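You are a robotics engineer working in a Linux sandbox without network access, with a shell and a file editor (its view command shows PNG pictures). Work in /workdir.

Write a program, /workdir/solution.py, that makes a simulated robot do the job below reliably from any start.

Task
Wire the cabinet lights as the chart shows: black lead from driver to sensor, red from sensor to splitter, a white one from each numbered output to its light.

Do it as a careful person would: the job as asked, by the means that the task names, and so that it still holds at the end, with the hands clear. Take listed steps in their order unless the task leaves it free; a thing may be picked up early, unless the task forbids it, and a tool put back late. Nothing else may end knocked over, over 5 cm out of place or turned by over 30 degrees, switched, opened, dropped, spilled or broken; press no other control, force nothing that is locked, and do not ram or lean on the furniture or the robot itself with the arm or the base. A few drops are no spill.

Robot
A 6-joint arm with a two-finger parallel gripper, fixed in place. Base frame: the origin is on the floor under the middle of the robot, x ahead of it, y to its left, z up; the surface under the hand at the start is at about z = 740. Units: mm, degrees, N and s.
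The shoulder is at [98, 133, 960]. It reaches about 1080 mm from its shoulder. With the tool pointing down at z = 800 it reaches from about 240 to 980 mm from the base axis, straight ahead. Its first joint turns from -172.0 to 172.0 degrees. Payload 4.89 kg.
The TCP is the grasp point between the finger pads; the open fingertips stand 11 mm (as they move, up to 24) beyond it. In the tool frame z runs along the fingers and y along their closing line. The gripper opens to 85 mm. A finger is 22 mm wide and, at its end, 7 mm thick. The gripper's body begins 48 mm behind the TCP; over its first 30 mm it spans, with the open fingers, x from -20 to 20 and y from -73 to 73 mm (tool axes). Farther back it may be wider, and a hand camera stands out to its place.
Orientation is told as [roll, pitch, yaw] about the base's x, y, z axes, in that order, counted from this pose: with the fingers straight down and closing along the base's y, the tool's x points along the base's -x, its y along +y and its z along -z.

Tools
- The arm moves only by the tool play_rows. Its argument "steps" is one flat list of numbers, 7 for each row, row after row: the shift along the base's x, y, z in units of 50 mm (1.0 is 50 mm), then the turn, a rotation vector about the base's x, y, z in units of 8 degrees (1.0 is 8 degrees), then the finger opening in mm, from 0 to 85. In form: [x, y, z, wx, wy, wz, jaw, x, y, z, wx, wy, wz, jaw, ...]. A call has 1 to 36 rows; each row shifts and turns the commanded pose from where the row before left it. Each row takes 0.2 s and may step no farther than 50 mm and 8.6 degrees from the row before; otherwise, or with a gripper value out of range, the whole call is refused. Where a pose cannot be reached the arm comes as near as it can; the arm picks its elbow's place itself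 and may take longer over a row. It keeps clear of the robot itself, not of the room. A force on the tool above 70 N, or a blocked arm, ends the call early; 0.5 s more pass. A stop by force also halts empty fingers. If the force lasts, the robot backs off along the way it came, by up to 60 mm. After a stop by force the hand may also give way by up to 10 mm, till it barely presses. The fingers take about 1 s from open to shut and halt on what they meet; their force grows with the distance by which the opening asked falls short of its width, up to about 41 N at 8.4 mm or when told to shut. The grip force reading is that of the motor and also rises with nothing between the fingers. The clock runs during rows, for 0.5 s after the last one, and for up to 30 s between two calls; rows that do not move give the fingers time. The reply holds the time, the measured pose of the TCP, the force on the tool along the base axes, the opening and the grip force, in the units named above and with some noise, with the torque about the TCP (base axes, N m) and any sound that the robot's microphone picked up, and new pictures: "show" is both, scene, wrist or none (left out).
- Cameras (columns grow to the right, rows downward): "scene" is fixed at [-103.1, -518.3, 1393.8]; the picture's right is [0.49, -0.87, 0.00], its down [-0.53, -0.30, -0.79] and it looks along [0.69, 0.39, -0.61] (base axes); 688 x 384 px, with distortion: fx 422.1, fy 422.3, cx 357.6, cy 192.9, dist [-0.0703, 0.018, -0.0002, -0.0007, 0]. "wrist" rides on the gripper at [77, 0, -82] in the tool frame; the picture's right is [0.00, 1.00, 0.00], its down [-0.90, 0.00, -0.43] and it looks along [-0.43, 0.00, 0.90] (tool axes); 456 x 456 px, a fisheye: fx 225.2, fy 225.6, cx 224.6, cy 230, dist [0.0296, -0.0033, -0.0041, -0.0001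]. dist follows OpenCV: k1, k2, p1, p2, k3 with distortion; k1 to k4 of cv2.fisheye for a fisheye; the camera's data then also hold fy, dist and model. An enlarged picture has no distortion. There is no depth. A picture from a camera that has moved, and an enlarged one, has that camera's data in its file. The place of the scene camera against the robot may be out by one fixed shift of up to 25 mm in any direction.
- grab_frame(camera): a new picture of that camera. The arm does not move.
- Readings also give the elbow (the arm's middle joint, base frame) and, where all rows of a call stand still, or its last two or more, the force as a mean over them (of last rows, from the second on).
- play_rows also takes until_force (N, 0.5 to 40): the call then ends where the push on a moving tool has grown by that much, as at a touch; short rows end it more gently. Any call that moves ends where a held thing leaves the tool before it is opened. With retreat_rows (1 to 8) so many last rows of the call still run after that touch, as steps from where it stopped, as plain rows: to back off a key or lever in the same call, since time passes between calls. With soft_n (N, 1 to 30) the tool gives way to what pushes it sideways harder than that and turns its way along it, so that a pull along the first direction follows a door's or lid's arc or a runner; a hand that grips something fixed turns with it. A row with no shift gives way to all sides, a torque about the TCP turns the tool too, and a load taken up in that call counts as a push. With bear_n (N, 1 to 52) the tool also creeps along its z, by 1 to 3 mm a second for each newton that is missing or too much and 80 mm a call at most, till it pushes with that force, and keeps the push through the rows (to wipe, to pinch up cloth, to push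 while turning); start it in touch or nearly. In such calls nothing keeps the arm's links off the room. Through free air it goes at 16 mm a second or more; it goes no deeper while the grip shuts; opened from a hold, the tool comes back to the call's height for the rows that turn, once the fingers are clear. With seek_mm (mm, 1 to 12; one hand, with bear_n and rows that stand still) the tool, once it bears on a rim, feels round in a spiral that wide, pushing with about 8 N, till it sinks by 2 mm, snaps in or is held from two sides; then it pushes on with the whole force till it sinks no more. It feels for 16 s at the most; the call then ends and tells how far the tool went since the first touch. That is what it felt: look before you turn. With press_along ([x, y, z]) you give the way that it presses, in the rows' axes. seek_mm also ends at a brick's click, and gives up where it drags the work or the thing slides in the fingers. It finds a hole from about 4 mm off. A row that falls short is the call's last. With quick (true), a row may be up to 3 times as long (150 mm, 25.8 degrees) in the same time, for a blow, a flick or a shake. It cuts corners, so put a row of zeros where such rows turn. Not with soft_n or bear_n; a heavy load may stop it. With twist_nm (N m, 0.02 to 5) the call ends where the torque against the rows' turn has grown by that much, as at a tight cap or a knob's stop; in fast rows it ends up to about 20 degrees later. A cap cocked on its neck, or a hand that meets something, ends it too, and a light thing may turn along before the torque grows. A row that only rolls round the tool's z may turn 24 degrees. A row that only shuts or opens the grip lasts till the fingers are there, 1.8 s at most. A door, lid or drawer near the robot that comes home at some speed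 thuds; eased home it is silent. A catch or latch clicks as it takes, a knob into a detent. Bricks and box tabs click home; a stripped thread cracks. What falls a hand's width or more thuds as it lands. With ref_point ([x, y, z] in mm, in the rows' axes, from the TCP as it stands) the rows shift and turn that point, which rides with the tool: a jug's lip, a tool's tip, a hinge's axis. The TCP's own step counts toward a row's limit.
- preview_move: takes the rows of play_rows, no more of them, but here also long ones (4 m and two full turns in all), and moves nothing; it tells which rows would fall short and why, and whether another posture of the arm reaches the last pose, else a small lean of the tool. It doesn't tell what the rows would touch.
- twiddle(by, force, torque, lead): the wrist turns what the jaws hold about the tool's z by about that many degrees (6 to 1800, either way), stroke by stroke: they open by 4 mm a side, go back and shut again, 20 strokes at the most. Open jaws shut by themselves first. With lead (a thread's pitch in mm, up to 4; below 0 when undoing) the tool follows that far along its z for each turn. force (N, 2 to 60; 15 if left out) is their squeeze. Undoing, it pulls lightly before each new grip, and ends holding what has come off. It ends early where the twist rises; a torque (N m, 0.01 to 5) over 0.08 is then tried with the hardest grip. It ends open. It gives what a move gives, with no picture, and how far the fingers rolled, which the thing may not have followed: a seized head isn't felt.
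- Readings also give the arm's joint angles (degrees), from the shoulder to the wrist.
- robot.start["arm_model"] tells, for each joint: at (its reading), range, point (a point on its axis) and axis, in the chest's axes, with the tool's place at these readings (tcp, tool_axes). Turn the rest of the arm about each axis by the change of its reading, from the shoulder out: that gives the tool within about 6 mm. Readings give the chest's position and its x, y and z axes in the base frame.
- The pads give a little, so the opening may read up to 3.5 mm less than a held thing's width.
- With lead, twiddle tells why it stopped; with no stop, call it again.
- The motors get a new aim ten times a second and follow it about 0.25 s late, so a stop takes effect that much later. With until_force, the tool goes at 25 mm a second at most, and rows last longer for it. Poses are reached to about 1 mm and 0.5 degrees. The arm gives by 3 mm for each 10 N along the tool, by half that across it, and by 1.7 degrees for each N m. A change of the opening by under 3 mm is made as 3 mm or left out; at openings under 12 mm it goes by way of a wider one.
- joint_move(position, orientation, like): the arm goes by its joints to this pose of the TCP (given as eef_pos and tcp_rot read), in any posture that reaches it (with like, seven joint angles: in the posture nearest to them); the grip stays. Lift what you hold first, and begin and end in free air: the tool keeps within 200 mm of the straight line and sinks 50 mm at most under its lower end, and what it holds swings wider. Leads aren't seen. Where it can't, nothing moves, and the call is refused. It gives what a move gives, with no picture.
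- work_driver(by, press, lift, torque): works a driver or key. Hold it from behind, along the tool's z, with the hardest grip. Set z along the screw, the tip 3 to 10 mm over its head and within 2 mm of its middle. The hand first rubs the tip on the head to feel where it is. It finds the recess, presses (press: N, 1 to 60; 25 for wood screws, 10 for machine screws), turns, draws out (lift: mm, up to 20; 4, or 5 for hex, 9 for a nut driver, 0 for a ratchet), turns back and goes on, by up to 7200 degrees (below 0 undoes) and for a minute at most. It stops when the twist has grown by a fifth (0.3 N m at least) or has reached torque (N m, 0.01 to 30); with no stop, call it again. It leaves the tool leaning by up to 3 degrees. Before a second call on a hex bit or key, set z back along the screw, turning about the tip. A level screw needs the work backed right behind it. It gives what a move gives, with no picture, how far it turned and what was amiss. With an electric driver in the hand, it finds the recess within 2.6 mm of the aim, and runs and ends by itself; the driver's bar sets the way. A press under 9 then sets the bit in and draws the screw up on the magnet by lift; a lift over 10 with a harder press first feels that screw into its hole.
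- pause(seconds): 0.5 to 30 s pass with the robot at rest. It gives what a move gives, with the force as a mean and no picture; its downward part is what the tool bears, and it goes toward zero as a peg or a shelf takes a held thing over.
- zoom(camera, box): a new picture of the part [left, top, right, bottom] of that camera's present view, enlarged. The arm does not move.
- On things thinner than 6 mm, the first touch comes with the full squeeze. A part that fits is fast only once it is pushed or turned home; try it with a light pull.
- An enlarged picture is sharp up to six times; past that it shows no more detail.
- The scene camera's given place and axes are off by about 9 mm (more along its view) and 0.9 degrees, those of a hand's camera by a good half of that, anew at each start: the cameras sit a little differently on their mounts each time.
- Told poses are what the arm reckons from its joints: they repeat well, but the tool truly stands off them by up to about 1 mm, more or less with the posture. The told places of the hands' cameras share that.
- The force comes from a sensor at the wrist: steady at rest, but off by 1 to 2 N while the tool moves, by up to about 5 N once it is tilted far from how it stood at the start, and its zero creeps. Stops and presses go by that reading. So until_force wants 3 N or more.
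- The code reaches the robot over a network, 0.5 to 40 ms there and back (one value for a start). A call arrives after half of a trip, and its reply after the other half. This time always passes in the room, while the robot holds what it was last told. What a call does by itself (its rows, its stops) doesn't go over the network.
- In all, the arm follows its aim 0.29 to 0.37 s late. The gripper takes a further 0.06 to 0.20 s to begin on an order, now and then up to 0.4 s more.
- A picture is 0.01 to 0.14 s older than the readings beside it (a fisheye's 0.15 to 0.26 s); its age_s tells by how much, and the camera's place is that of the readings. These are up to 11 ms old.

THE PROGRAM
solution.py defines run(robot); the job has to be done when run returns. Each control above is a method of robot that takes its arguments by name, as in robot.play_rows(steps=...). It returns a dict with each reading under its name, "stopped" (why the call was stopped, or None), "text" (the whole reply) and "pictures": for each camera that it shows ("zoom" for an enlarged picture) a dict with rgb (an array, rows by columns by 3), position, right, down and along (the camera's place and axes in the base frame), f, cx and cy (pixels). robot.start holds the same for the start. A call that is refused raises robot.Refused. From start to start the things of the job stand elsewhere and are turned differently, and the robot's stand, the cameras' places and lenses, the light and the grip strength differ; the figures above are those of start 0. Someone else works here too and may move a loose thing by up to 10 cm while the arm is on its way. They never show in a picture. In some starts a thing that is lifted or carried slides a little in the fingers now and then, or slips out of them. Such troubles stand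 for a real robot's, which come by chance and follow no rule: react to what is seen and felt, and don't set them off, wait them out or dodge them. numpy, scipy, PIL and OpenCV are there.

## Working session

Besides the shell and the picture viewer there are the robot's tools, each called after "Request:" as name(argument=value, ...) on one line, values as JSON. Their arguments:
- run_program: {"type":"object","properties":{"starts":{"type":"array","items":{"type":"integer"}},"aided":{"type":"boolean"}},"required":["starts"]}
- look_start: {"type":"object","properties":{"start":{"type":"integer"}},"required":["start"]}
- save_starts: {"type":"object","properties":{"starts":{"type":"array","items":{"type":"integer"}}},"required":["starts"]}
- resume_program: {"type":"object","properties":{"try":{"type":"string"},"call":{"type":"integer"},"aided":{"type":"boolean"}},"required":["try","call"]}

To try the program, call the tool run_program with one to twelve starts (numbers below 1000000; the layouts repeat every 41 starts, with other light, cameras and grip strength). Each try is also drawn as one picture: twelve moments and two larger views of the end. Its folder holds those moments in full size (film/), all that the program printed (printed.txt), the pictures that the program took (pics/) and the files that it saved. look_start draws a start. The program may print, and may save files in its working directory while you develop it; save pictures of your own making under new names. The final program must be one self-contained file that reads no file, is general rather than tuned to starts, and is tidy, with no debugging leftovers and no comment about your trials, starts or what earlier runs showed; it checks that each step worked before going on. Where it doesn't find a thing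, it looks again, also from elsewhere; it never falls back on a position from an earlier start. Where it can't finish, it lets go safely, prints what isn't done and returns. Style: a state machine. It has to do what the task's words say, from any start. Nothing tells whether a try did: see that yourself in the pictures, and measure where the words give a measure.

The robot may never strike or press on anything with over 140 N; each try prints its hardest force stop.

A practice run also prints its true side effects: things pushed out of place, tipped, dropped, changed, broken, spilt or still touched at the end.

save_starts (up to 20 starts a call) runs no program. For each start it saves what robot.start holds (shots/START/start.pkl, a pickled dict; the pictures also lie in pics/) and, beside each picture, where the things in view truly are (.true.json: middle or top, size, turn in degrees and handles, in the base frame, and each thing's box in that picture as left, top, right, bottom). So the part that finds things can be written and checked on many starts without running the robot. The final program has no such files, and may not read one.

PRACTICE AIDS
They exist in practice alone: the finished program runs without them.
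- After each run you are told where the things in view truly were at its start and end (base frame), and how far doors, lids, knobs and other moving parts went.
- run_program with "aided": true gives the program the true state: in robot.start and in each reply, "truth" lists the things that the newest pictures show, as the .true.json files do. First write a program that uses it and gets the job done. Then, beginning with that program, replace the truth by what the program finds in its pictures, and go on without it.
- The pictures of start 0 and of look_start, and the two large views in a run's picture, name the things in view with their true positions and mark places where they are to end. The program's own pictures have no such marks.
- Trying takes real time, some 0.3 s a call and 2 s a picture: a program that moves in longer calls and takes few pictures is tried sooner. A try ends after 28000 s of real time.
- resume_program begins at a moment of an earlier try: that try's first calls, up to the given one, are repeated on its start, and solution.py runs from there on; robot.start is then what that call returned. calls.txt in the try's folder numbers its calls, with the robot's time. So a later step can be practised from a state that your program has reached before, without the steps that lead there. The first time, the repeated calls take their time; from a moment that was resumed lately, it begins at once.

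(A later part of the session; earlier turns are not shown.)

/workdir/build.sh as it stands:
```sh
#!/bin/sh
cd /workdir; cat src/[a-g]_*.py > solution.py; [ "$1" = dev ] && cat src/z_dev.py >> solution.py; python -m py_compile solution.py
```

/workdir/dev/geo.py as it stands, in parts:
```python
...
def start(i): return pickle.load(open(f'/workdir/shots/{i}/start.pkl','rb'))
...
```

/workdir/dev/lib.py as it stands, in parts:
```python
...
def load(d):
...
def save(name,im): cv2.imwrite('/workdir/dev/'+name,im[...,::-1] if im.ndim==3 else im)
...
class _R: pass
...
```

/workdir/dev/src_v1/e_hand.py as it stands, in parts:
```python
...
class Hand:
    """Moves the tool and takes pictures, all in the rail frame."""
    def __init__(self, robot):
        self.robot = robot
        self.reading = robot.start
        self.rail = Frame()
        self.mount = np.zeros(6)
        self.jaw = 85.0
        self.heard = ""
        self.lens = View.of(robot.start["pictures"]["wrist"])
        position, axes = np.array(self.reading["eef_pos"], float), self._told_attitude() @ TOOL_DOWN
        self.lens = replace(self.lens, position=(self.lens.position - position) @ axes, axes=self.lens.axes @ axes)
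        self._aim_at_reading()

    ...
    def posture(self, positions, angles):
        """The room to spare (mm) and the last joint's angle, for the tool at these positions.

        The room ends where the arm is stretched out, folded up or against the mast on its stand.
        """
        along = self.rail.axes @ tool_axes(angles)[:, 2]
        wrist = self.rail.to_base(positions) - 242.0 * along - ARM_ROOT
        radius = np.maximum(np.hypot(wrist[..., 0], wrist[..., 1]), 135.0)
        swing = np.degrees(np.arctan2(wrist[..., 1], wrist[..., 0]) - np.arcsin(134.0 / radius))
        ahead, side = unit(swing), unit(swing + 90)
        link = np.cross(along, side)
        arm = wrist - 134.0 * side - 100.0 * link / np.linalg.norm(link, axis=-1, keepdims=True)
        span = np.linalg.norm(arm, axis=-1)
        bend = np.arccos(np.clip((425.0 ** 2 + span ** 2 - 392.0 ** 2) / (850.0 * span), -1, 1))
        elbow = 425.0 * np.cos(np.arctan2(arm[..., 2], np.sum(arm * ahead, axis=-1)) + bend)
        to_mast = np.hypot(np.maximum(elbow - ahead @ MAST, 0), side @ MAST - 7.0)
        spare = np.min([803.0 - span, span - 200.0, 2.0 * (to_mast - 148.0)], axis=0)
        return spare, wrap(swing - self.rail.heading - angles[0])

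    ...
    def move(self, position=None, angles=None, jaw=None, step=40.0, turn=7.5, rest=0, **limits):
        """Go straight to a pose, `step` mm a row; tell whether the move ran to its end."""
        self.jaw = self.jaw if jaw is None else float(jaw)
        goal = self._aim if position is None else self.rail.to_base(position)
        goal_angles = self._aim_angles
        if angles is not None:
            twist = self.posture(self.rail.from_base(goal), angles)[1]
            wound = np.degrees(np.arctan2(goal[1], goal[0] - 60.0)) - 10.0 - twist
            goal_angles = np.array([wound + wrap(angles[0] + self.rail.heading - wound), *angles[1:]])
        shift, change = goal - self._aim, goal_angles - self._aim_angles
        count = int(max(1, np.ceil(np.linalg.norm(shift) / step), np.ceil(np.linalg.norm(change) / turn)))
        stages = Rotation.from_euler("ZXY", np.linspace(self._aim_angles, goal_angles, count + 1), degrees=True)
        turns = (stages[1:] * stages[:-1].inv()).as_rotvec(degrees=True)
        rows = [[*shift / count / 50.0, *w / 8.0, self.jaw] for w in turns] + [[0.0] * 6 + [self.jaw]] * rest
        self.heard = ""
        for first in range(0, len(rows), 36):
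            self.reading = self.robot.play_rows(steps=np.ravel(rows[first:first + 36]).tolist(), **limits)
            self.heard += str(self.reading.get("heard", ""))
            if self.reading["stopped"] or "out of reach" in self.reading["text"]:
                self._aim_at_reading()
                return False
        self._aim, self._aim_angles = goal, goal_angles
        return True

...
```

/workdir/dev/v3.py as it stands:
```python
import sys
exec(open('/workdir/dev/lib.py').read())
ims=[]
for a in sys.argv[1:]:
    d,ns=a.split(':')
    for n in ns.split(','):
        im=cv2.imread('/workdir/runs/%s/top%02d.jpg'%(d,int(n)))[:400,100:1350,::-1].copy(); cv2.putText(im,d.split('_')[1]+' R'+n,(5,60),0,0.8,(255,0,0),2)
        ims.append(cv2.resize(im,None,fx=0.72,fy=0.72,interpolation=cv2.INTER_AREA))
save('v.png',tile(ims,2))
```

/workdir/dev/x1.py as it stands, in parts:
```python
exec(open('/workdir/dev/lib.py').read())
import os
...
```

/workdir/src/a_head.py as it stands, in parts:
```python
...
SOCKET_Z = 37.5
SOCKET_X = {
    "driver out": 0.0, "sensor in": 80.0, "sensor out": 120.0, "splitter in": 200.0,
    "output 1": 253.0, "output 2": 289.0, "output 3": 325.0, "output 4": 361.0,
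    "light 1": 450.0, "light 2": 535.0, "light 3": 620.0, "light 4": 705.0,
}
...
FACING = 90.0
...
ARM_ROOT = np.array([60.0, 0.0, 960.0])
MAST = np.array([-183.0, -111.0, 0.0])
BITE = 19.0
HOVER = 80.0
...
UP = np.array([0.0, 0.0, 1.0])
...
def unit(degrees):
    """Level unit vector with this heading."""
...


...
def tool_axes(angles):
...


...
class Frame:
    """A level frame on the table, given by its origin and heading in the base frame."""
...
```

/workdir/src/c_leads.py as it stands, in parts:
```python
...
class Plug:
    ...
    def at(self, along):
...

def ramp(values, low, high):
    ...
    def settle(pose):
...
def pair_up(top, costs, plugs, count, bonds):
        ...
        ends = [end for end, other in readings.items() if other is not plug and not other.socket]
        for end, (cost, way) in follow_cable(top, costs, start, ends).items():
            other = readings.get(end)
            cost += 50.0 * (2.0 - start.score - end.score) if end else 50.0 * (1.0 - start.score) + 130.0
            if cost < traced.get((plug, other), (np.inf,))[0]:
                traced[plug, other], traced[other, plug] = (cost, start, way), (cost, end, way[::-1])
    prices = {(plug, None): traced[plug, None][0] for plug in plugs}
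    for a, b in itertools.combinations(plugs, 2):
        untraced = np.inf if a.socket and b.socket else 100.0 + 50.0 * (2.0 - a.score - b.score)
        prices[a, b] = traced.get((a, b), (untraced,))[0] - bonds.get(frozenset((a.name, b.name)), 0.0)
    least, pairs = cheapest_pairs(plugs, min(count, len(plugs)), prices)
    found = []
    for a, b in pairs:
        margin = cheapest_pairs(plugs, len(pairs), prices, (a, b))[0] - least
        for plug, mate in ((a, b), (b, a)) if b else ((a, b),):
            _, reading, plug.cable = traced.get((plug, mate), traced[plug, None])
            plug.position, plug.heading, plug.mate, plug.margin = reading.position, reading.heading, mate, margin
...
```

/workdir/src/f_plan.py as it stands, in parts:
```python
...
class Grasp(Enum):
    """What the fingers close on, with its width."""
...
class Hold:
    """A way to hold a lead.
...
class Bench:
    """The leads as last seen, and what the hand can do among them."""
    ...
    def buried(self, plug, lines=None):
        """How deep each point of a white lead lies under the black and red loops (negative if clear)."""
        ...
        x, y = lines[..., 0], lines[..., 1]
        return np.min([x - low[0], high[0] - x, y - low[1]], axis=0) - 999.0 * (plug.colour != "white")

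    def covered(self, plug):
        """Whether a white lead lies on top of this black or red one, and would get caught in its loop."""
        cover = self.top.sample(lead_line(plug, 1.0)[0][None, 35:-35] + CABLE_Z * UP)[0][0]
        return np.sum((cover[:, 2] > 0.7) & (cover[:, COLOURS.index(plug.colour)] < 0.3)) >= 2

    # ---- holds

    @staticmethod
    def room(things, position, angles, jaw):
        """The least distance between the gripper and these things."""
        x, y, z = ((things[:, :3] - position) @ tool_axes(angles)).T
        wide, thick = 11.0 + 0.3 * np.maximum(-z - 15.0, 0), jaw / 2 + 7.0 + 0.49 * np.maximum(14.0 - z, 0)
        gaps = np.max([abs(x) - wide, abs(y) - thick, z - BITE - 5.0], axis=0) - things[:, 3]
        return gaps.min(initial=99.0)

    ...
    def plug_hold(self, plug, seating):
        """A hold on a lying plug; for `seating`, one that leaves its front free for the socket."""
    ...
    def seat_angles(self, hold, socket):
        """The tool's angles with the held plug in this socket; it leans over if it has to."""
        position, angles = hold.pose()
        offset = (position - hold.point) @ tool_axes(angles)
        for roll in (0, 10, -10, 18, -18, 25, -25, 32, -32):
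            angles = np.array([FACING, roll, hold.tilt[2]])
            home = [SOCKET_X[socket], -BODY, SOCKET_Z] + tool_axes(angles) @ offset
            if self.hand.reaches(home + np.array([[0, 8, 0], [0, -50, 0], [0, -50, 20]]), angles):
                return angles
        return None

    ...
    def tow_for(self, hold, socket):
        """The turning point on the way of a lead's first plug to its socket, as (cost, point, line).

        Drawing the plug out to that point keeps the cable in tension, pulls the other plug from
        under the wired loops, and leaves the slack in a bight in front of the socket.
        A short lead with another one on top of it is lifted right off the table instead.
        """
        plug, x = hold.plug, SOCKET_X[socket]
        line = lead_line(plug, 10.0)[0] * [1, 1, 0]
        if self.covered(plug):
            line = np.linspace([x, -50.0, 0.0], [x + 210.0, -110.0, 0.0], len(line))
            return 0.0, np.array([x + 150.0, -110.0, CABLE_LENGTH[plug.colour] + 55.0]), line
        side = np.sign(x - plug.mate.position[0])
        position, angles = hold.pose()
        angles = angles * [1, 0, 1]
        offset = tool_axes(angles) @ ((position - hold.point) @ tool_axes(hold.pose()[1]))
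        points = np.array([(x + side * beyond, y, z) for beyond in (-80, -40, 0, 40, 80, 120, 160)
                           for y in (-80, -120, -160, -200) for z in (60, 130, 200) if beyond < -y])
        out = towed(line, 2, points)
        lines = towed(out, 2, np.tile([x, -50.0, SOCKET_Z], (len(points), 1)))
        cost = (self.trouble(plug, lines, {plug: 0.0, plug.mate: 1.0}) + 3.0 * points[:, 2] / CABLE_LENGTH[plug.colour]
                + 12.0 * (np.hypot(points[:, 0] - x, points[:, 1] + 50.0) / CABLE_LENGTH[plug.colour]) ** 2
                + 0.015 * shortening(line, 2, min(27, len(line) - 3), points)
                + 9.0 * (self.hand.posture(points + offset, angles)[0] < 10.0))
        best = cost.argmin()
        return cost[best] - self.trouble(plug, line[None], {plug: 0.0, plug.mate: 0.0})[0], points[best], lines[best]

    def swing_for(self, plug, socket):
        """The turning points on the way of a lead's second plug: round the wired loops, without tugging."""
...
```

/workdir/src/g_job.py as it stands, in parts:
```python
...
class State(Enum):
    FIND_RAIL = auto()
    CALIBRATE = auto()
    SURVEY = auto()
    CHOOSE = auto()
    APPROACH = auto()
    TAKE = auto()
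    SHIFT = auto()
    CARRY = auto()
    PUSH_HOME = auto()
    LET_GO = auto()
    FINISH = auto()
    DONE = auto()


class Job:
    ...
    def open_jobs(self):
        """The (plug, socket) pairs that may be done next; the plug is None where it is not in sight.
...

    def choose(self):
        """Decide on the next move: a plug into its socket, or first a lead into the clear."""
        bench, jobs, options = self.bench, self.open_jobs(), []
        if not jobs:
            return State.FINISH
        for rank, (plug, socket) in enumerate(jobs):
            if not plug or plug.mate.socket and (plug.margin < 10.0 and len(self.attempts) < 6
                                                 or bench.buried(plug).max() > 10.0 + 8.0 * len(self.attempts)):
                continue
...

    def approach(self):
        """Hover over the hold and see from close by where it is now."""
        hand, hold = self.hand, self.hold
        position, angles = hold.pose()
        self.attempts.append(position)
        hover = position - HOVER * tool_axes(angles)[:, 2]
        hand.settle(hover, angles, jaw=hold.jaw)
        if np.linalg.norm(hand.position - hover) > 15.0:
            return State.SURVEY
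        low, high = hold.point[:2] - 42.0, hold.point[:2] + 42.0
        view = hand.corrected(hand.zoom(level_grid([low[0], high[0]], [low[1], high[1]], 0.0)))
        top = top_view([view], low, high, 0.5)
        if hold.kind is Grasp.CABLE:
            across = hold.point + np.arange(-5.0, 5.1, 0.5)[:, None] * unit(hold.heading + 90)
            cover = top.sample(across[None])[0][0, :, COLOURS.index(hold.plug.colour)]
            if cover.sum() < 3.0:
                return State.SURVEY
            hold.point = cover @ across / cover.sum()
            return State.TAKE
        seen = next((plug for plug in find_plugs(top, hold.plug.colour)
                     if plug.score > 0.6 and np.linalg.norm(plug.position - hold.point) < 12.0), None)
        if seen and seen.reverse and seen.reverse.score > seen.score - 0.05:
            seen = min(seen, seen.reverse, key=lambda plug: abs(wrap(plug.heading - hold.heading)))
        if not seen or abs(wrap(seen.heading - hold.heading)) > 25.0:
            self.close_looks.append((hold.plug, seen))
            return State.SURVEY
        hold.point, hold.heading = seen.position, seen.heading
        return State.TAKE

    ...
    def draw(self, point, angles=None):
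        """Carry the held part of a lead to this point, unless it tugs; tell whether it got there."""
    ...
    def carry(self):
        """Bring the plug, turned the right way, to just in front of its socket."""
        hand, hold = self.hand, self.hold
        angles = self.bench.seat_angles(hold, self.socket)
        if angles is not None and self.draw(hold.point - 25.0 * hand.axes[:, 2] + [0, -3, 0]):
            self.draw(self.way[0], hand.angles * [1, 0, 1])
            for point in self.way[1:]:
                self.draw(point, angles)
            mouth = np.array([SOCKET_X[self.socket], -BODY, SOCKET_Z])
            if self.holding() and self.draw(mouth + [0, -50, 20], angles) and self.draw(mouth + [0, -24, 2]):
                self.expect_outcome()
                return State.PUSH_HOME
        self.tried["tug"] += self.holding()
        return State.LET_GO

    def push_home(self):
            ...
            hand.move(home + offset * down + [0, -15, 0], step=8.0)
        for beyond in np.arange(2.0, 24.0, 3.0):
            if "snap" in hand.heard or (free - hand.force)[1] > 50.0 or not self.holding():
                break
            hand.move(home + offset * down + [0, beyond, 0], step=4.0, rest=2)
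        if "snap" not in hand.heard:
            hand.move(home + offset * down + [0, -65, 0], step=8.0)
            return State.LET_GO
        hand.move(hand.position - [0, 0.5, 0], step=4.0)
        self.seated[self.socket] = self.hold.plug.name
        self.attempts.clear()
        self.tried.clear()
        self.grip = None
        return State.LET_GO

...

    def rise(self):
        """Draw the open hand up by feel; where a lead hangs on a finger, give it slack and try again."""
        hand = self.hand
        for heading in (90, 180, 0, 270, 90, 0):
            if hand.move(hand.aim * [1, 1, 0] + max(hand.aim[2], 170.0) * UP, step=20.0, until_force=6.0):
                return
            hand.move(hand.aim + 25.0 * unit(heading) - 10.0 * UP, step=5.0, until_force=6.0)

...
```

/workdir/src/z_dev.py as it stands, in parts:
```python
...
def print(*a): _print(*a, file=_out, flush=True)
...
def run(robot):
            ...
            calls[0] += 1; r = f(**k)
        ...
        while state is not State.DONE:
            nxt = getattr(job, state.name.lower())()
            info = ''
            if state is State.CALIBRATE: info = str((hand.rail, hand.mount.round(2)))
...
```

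```bash
cd /workdir; ./build.sh dev; cd dev; cat > x3.py <<'E'
exec(open('/workdir/dev/lib.py').read())
import re
def arm(p,angles):
    along=tool_axes(angles)[:,2]; wrist=p-242*along-ARM_ROOT
    radius=np.hypot(*wrist[:2]); swing=np.degrees(np.arctan2(wrist[1],wrist[0])-np.arcsin(134/radius))
    ahead,side=unit(swing),unit(swing+90); link=np.cross(along,side); a=wrist-134*side-100*link/np.linalg.norm(link)
    span=np.linalg.norm(a); bend=np.arccos(np.clip((425**2+span**2-392**2)/(850*span),-1,1)); el=np.arctan2(a[2],a@ahead)+bend
    return swing,425*np.cos(el),425*np.sin(el),a@ahead,a[2]
D=[]
for s in (29,26):
  d=[]
  for r,z,ang,t in pickle.load(open('../runs/020_start%d/reach.pkl'%s,'rb')):
    m=re.search(r'\(row (\d+): ([^;]*); short by ([\d.]+) mm',t)
    if not m: d.append((r,z,ang,None,t)); continue
    k=int(m[1])-1-float(m[3])/(r*np.radians(3))
    p=ARM_ROOT*[1,1,0]+r*unit(-45-3*k)+z*UP
    d.append((r,z,ang,k,m[2],*arm(p,[ang[0]-3*k,ang[1],ang[2]])))
  D.append(d)
print(Counter(x[4][:30] for x in D[0]), np.percentile([abs(a[3]-b[3]) for a,b in zip(*D) if a[3] and b[3]],[50,90,99]))
A=np.array([x[5:] for x in D[0] if x[3] is not None and 'body' in x[4]])
pickle.dump(A,open('reachA.pkl','wb'))
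im=np.full((600,900,3),255,np.uint8)
for sw,ex,ez,wx,wz in A:
    c=int(np.clip((wz+100)/400*255,0,255)); cv2.circle(im,(int(300+ex*1.5),int(-(sw+60)*6)),3,(c,0,255-c),-1)
for ex in range(-150,400,5):
    for sw in np.arange(-60,-160,-0.3):
        if np.hypot(max(ex-unit(sw)@MAST,0),unit(sw+90)@MAST-7)<148: cv2.circle(im,(int(300+ex*1.5),int(-(sw+60)*6)),1,(0,160,0),-1); break
for x in range(-200,400,100): cv2.putText(im,str(x),(int(300+1.5*x),590),0,0.5,(0,0,0))
for y in range(-70,-160,-10): cv2.putText(im,str(y),(0,int(-(y+60)*6)),0,0.5,(0,0,0))
save('v.png',im)
E
python x3.py
```

```text
Counter({"the arm would meet the robot's": 260}) [0.         0.05470839 0.10431166]
```

View /workdir/dev/v.png

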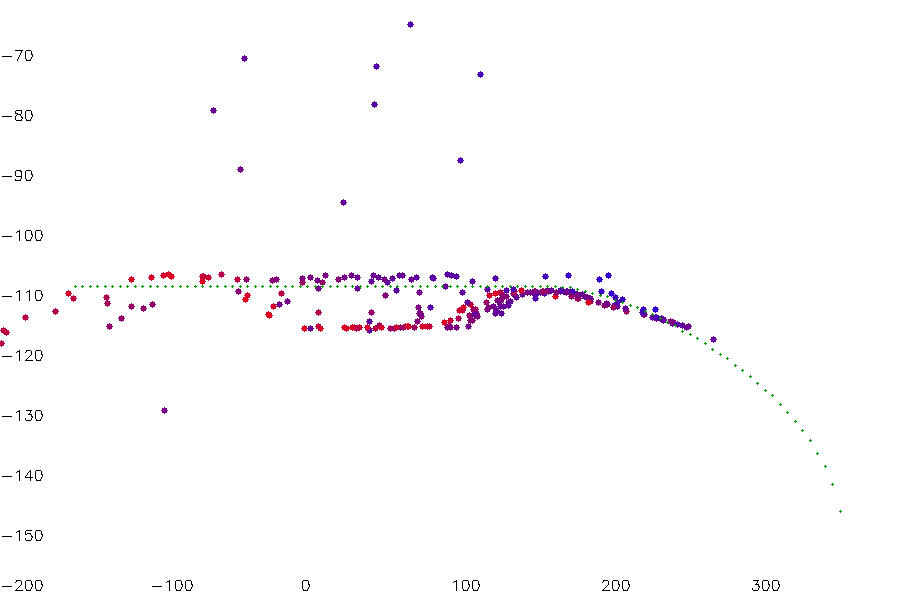

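```bash
cd /workdir/dev; cat >> x3.py <<'E'
for x in D[0]:
    if x[5]>-105 or x[5]<-120: print(round(x[0]),x[1],np.round([x[2][0]+45,*x[2][1:]]),round(x[3],1),np.round(x[5:]))
import geo,os
rails={}
for d in sorted(os.listdir('/workdir/runs')):
    if d[:3]>='016' and os.path.exists('/workdir/runs/'+d+'/dev.txt'):
        m=re.search(r'SURVEY \(Frame\(x=np.float64\(([-\d.]+)\), y=np.float64\(([-\d.]+)\), heading=np.float64\(([-\d.]+)',open('/workdir/runs/'+d+'/dev.txt').read())
        if m: rails[tuple(int(round(float(v)/5)*5) for v in m.groups())]=d
print(sorted(rails)); pickle.dump(sorted(rails),open('rails3.pkl','wb'))
E
python x3.py
```

```text
Counter({"the arm would meet the robot's": 260}) [0.         0.05470839 0.10431166]
331 766 [ 79. -18. -22.] -2.2 [-87. 107. 411. 119.  19.]
306 950 [  8.  10. -12.] 13.1 [-125. -241.  350.  130.  222.]
287 800 [-84.   0.   0.] 5.1 [-88. -40. 423. 154.  82.]
287 800 [ 65. -10.   0.] -1.2 [-70. -37. 423. 112.  61.]
288 766 [-87.   0.  15.] 3.3 [-94.  29. 424. 168.  57.]
302 950 [-67.  10.   0.] 15.9 [-127. -241.  350.  128.  219.]
298 766 [-58.  10.   0.] -1.0 [-77.  50. 422. 127.  38.]
314 800 [ -5.   0. -22.] -2.9 [-71.  51. 422.  85.  31.]
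293 850 [-58.   0. -22.] 23.2 [-128.  -90.  415.  123.   86.]
336 766 [-38.  10. -12.] -0.9 [-72. 120. 408. 138.  16.]
289 800 [-66.   0. -22.] -0.9 [-54.  42. 423. 132.  41.]
309 950 [-49.   0. -22.] 23.9 [-133. -222.  362.  126.  182.]
292 800 [-64.  10.   0.] -0.9 [-78. -58. 421. 117.  70.]
331 950 [-60.  10. -22.] 21.1 [-126. -209.  370.  129.  172.]
284 766 [ 28. -10.   0.] -1.0 [-64.  73. 419. 132.  31.]
[(125, 575, 0), (525, 775, -90), (525, 825, -90), (625, -725, -180), (625, -625, -180), (625, -575, -180), (675, -675, -180), (675, -625, -180), (675, -575, -180), (725, -675, -180), (725, -625, -180), (725, -575, -180), (775, -675, -180), (775, -625, -180), (775, -575, -180), (775, -525, -180), (825, 425, -90), (885, -140, -135), (920, 105, -135), (955, -210, -135)]
```

```bash
cd /workdir; sed -i 's/2.0 \* (to_mast - 148.0)/2.0 * (to_mast - 157.0)/; s/np.maximum(elbow - ahead @ MAST, 0)/np.maximum(elbow - ahead @ MAST + 5.0, 0)/' src/e_hand.py; cd dev; cat > x4.py <<'E'
exec(open('/workdir/dev/lib.py').read())
import geo,re
r=_R(); r.start=geo.start(0); h=Hand(r)
h.rail=Frame(0,0,0,0); v=[]
for r_,z,ang,t in pickle.load(open('../runs/020_start29/reach.pkl','rb')):
    m=re.search(r'\(row (\d+): ([^;]*); short by ([\d.]+) mm',t); k=int(m[1])-1-float(m[3])/(r_*np.radians(3))
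    v.append(h.posture(ARM_ROOT*[1,1,0]+r_*unit(-45-3*k)+z*UP,[ang[0]-3*k,ang[1],ang[2]])[0])
print(np.percentile(v,[5,25,50,75,95,100]).round(1))
for f in pickle.load(open('rails3.pkl','rb')):
    h.rail=Frame(*f); b=Bench(h,None,[],[]); o=[]
    for s in ('driver out','light 3','light 4'):
      for pitch in (0,-12,-22):
        a=b.seat_angles(Hold(Grasp.FLANKS,None,np.array([300,-100,7.]),0,0,26,2,(-2.5,0),(0,0,pitch)),s); o.append(None if a is None else int(a[1]))
    print(f,o)
E
python x4.py
```

```text
[-63.8 -47.5 -25.5 -15.9  -8.6   9.1]
(125, 575, 0) [0, 0, 0, 0, 0, 0, -18, -10, 0]
(525, 775, -90) [0, 0, 0, 0, 0, 0, 0, 0, -10]
(525, 825, -90) [10, 10, 0, 0, 0, 0, 0, 0, 0]
(625, -725, -180) [10, 0, 0, 0, 0, -10, -10, -18, -18]
(625, -625, -180) [0, 0, 0, -10, -18, -18, -25, -32, -32]
(625, -575, -180) [0, 0, 0, -18, -18, -25, -32, None, None]
(675, -675, -180) [0, 0, 0, 0, 0, 0, -10, -18, -18]
(675, -625, -180) [0, 0, 0, 0, -10, -10, -18, -25, -25]
(675, -575, -180) [0, 0, 0, -10, -10, -10, -25, -32, -32]
(725, -675, -180) [18, 0, 0, 0, 0, 0, 0, -10, -10]
(725, -625, -180) [0, 0, 0, 0, 0, 0, -10, -18, -18]
(725, -575, -180) [0, 0, 0, 0, 0, 0, -18, -18, -18]
(775, -675, -180) [25, 18, 10, 0, 0, 0, 0, 0, 0]
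(775, -625, -180) [18, 10, 0, 0, 0, 0, 0, 0, -10]
(775, -575, -180) [10, 0, 0, 0, 0, 0, 0, -10, -10]
(775, -525, -180) [0, 0, 0, 0, 0, 0, -10, -10, -10]
(825, 425, -90) [0, 0, 0, 0, 0, 0, 0, 0, 0]
(885, -140, -135) [0, 0, 0, 0, 0, 0, 0, 0, 0]
(920, 105, -135) [0, 0, 0, 0, 0, 0, 0, 0, 0]
(955, -210, -135) [10, 0, 0, 0, 0, 0, 0, 0, 0]
```

```bash
cd /workdir; python dev/v3.py 019_start14:2,6,7,10,12,13,14,15,16,19 019_start29:8,18
```

```text
(no output)
```

View /workdir/dev/v.png

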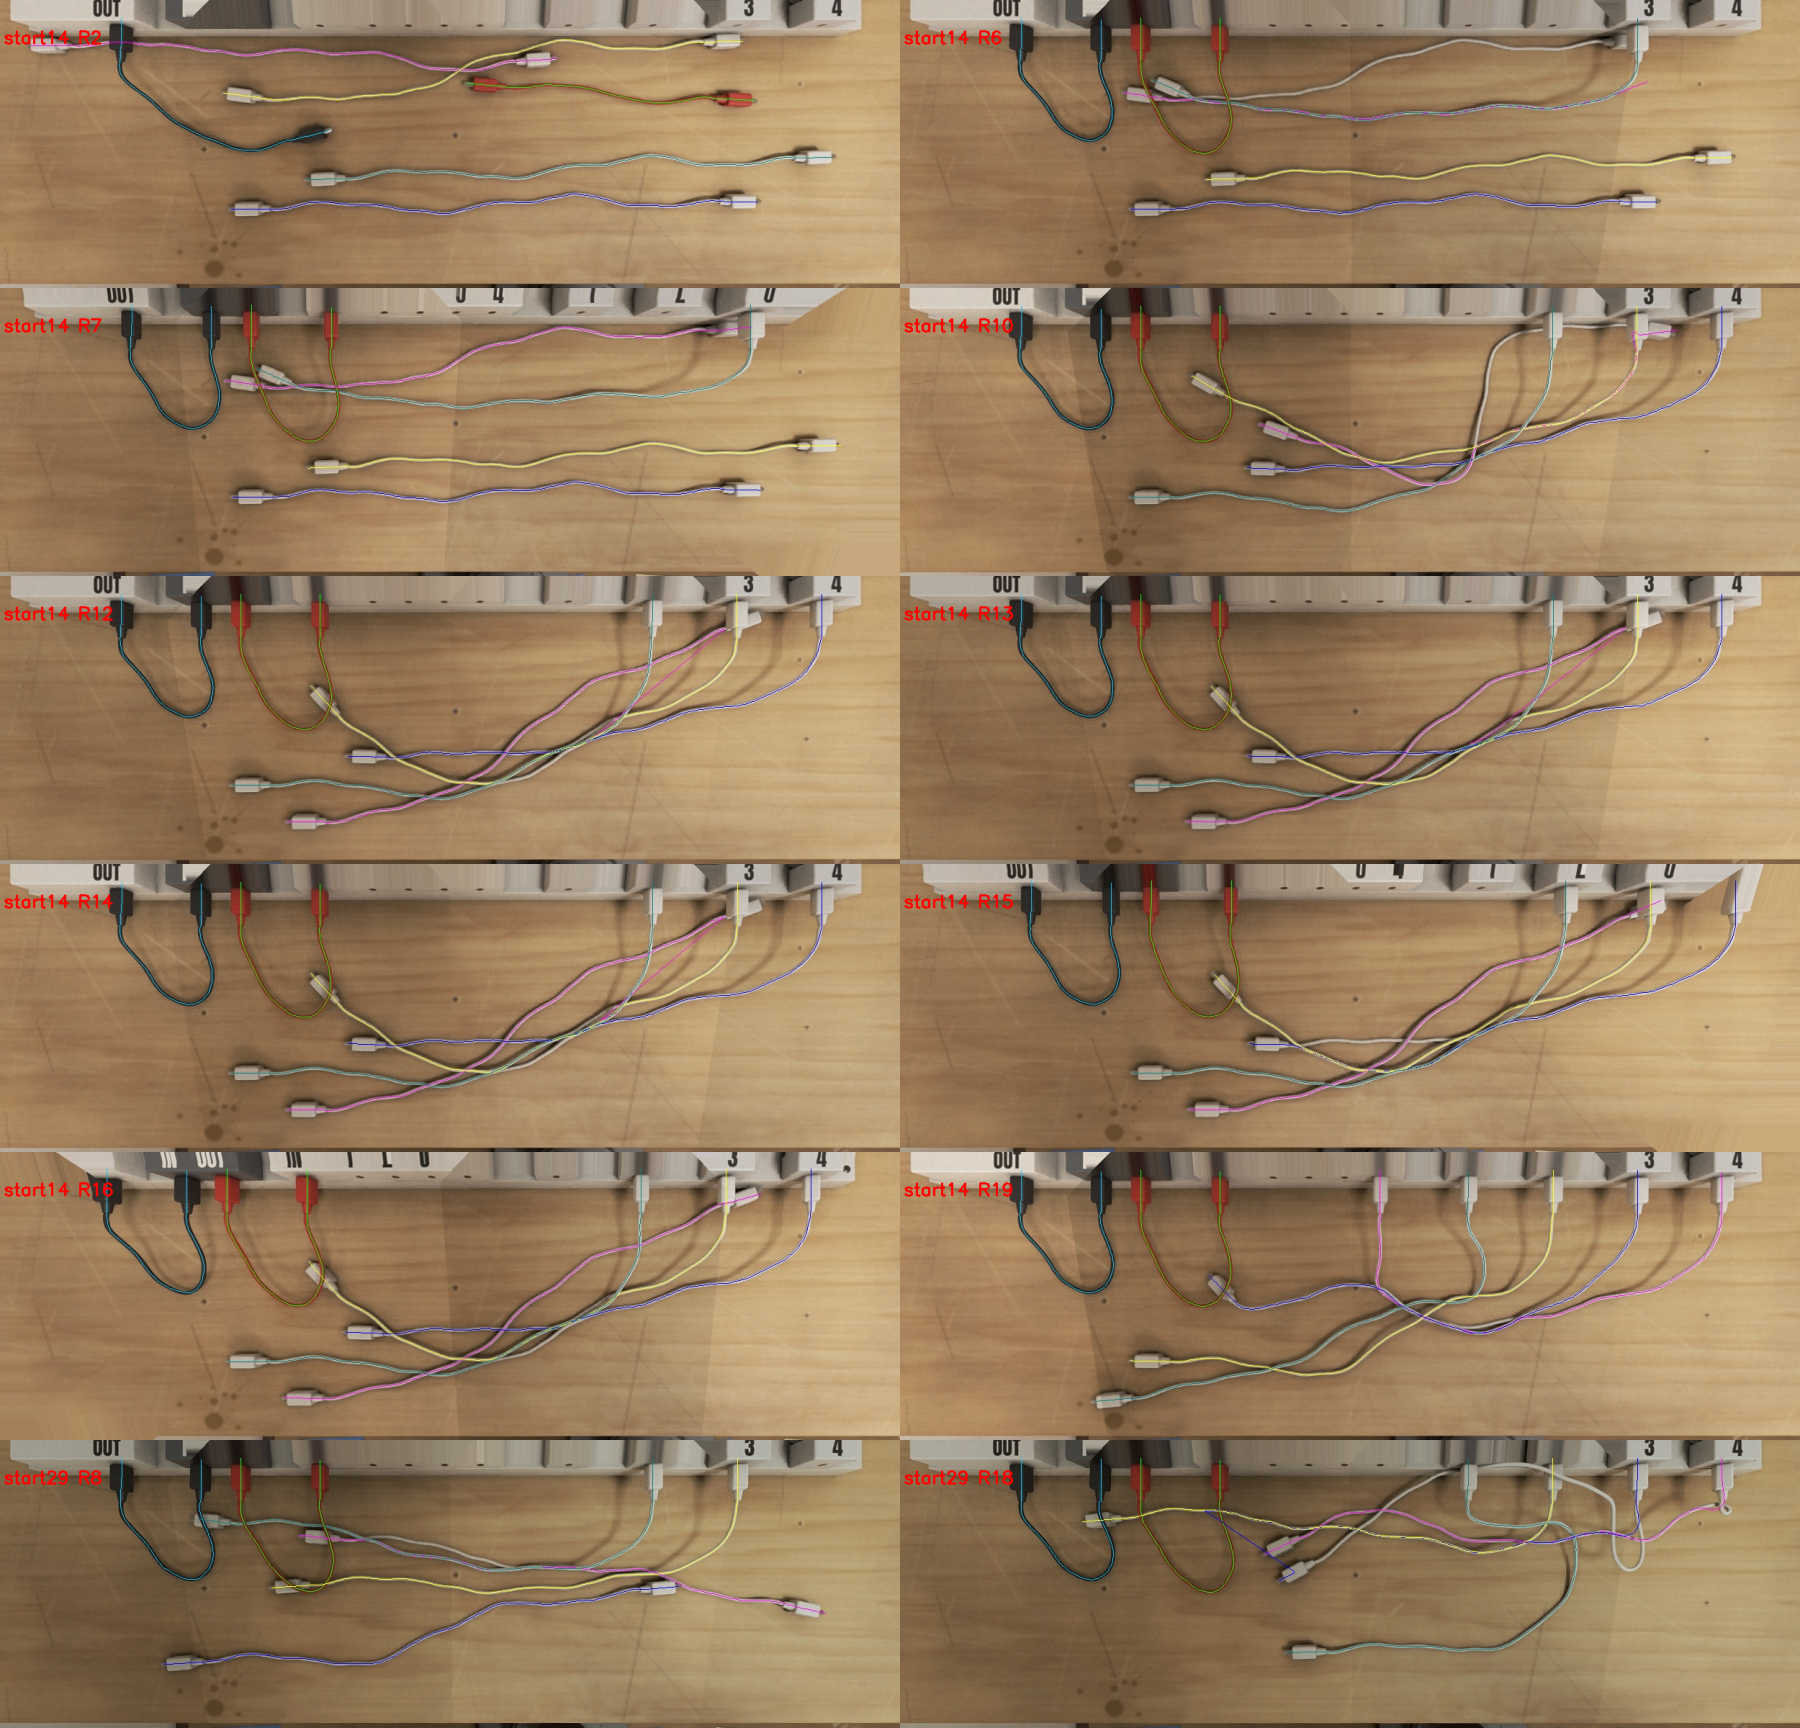

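```bash
cd /workdir; grep -l " pop" runs/01[89]*/dev.txt; grep -h " pop" runs/*/dev.txt | cut -c1-120 | head -5; python - <<'E'
p='src/f_plan.py'; s=open(p).read()
def rep(a,b,n=1):
    global s
    assert s.count(a)==1,a
    s=s.replace(a,b)
rep("25, -25, 32, -32):","25, -25, 32, -32, 40, -40):")
rep("for beyond in (-80, -40, 0, 40, 80, 120, 160)\n","for beyond in range(-160, 161, 40)\n")
rep("+ 9.0 * (self.hand.posture(points + offset, angles)[0] < 10.0))","+ 30.0 * ramp(-self.hand.posture(points + offset, angles)[0], -10.0, 20.0))")
rep('''    # ---- holds
''','''    def beneath(self, socket, plug):
        """The other white plugs that this one would hide from above once it is in that socket."""
        return [p for p in self.plugs if p.colour == plug.colour == "white" and not p.socket and p is not plug
                and abs(p.position[0] - SOCKET_X[socket]) < 45.0 and p.position[1] > -55.0]

    # ---- holds
''')
open(p,'w').write(s)

p='src/c_leads.py'; s=open(p).read()
rep("100.0 + 50.0 * (2.0 - a.score - b.score)","90.0 + 130.0 * (2.0 - a.score - b.score)")
open(p,'w').write(s)

p='src/e_hand.py'; s=open(p).read()
rep('''        self.heard = ""
        self.lens''','''        self.heard = ""             # the sounds of the last move
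        self.popped = False         # whether a plug has been heard to come out
        self.lens''')
rep('''            self.heard += str(self.reading.get("heard", ""))
''','''            self.heard += str(self.reading.get("heard", ""))
            self.popped |= "pop" in self.heard
''')
open(p,'w').write(s)

p='src/g_job.py'; s=open(p).read()
rep("    LET_GO = auto()\n","    LET_GO = auto()\n    PRESS_AGAIN = auto()\n")
old=s[s.index("    def choose(self):"):s.index("    def approach(self):")]
rep(old,'''    def seating_for(self, plug, socket):
        """How to bring this plug to its socket, as (cost, hold, way, outcome); None if it must be freed first."""
        bench, attempts = self.bench, len(self.attempts)
        if plug.mate.socket and (plug.margin < 10.0 and attempts < 6 or bench.buried(plug).max() > 10.0 + 8.0 * attempts):
            return None
        hold = bench.plug_hold(plug, seating=True)
        if not hold or hold.cost > 3.6 + self.tried["look"] or bench.seat_angles(hold, socket) is None:
            return None
        if plug.mate.socket:
            return hold.cost, hold, bench.swing_for(plug, socket), (plug, None)
        cost, point, line = bench.tow_for(hold, socket)
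        return hold.cost + cost, hold, [point], (plug, line)

    def choose(self):
        """Decide on the next move: a plug into its socket, or first a lead into the clear."""
        bench, jobs, options, targets = self.bench, self.open_jobs(), [], []
        if self.hand.popped:
            return State.PRESS_AGAIN
        if not jobs:
            return State.FINISH
        for rank, (plug, socket) in enumerate(jobs):
            if plug:
                hidden = bench.beneath(socket, plug) if len(self.attempts) + self.tried["look"] < 3 else []
                targets += hidden or [plug]
                seating = None if hidden else self.seating_for(plug, socket)
                if seating:
                    options.append((seating[0] + 1.5 * rank, socket, *seating[1:]))
        if options:
            _, self.socket, self.hold, self.way, self.outcome = min(options, key=lambda option: option[0])
            return State.APPROACH
        unsure = not targets or not targets[0].score or targets[0].margin < 10.0
        moves = [] if unsure and self.tried["look"] < 2 else filter(None, map(bench.shift_for, targets))
        move = min(moves, key=lambda move: move[0], default=None)
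        if move is None:
            self.tried["look"] += 1
            return State.SURVEY if self.tried["look"] < 8 else State.FINISH
        _, self.hold, self.way, self.outcome = move
        self.socket = None
        return State.APPROACH

''')
rep('''            for point in self.way[1:]:
''','''            for point in self.way[1:] if angles[1] == 0 or len(self.way) > 1 else self.way:
''')
rep('''        hand.move(hand.position - [0, 0.5, 0], step=4.0)
''','''        hand.move(hand.aim + [0, 2, 0], step=4.0, rest=2)
        hand.move(hand.position - [0, 0.5, 0], step=4.0)
''')
rep('''    def rise(self):''','''    def press_again(self):
        """A plug has been heard to come out: take each one that is still in a socket and push it home."""
        hand = self.hand
        for plug in [plug for plug in self.bench.plugs if plug.socket]:
            hold = Hold(Grasp.FLANKS, plug, plug.position, FACING, 0.0, 26.0, SOCKET_Z - 5.0, (-5.0, 0.0))
            angles = self.bench.seat_angles(hold, plug.socket)
            down = tool_axes(angles)[:, 2]
            position = plug.at(-5.0) - BITE * down
            hand.settle(position - HOVER * down, angles, jaw=hold.jaw)
            if hand.move(position, angles, step=4.0, until_force=5.0):
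                hand.move(jaw=0.0, rest=1)
                if abs(hand.width - hold.kind.value) < 4.0:
                    hand.move(position + [0, 24, 0], step=2.0, until_force=40.0)
                    hand.move(hand.position - [0, 0.5, 0], step=4.0)
                hand.move(jaw=hold.jaw, rest=1)
            hand.move(hand.aim - 30.0 * down, step=15.0, until_force=5.0)
            self.rise()
        hand.popped = False
        return State.SURVEY

    def rise(self):''')
open(p,'w').write(s)
E
grep -n "range" -A0 <(python -c "
import pickle; s=pickle.load(open('/workdir/shots/0/start.pkl','rb')); print('range',s['arm_model']['range'])")
```

```text
      #522 [  11. -114.  125.] [-0.2  0.6  0.2] 22.7 pop  
1:range [[-170.0, 170.0], [-95.0, 112.0], [0.0, 0.0], [2.0, 164.0], [-66.0, 273.0], [-170.0, 170.0], [-175.0, 175.0]]
```

```bash
cd /workdir; python - <<'E'
p='src/g_job.py'; s=open(p).read()
a='''            for point in self.way[1:] if angles[1] == 0 or len(self.way) > 1 else self.way:
                self.draw(point, angles)
'''
assert a in s
s=s.replace(a,'''            if len(self.way) > 1 or angles[1]:
                self.draw(self.way[-1], angles)
'''); open(p,'w').write(s)
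p='src/z_dev.py'; s=open(p).read()
s=s.replace("            nxt = getattr(job, state.name.lower())()\n","            if FORCE_POP and state is State.CHOOSE and len(job.seated) == 12 and FORCE_POP.pop() and job.rounds % 2: hand.popped = True\n            nxt = getattr(job, state.name.lower())()\n")
s+="FORCE_POP = [1]\n"; open(p,'w').write(s)
E
./build.sh dev
```

```text
(no output)
```

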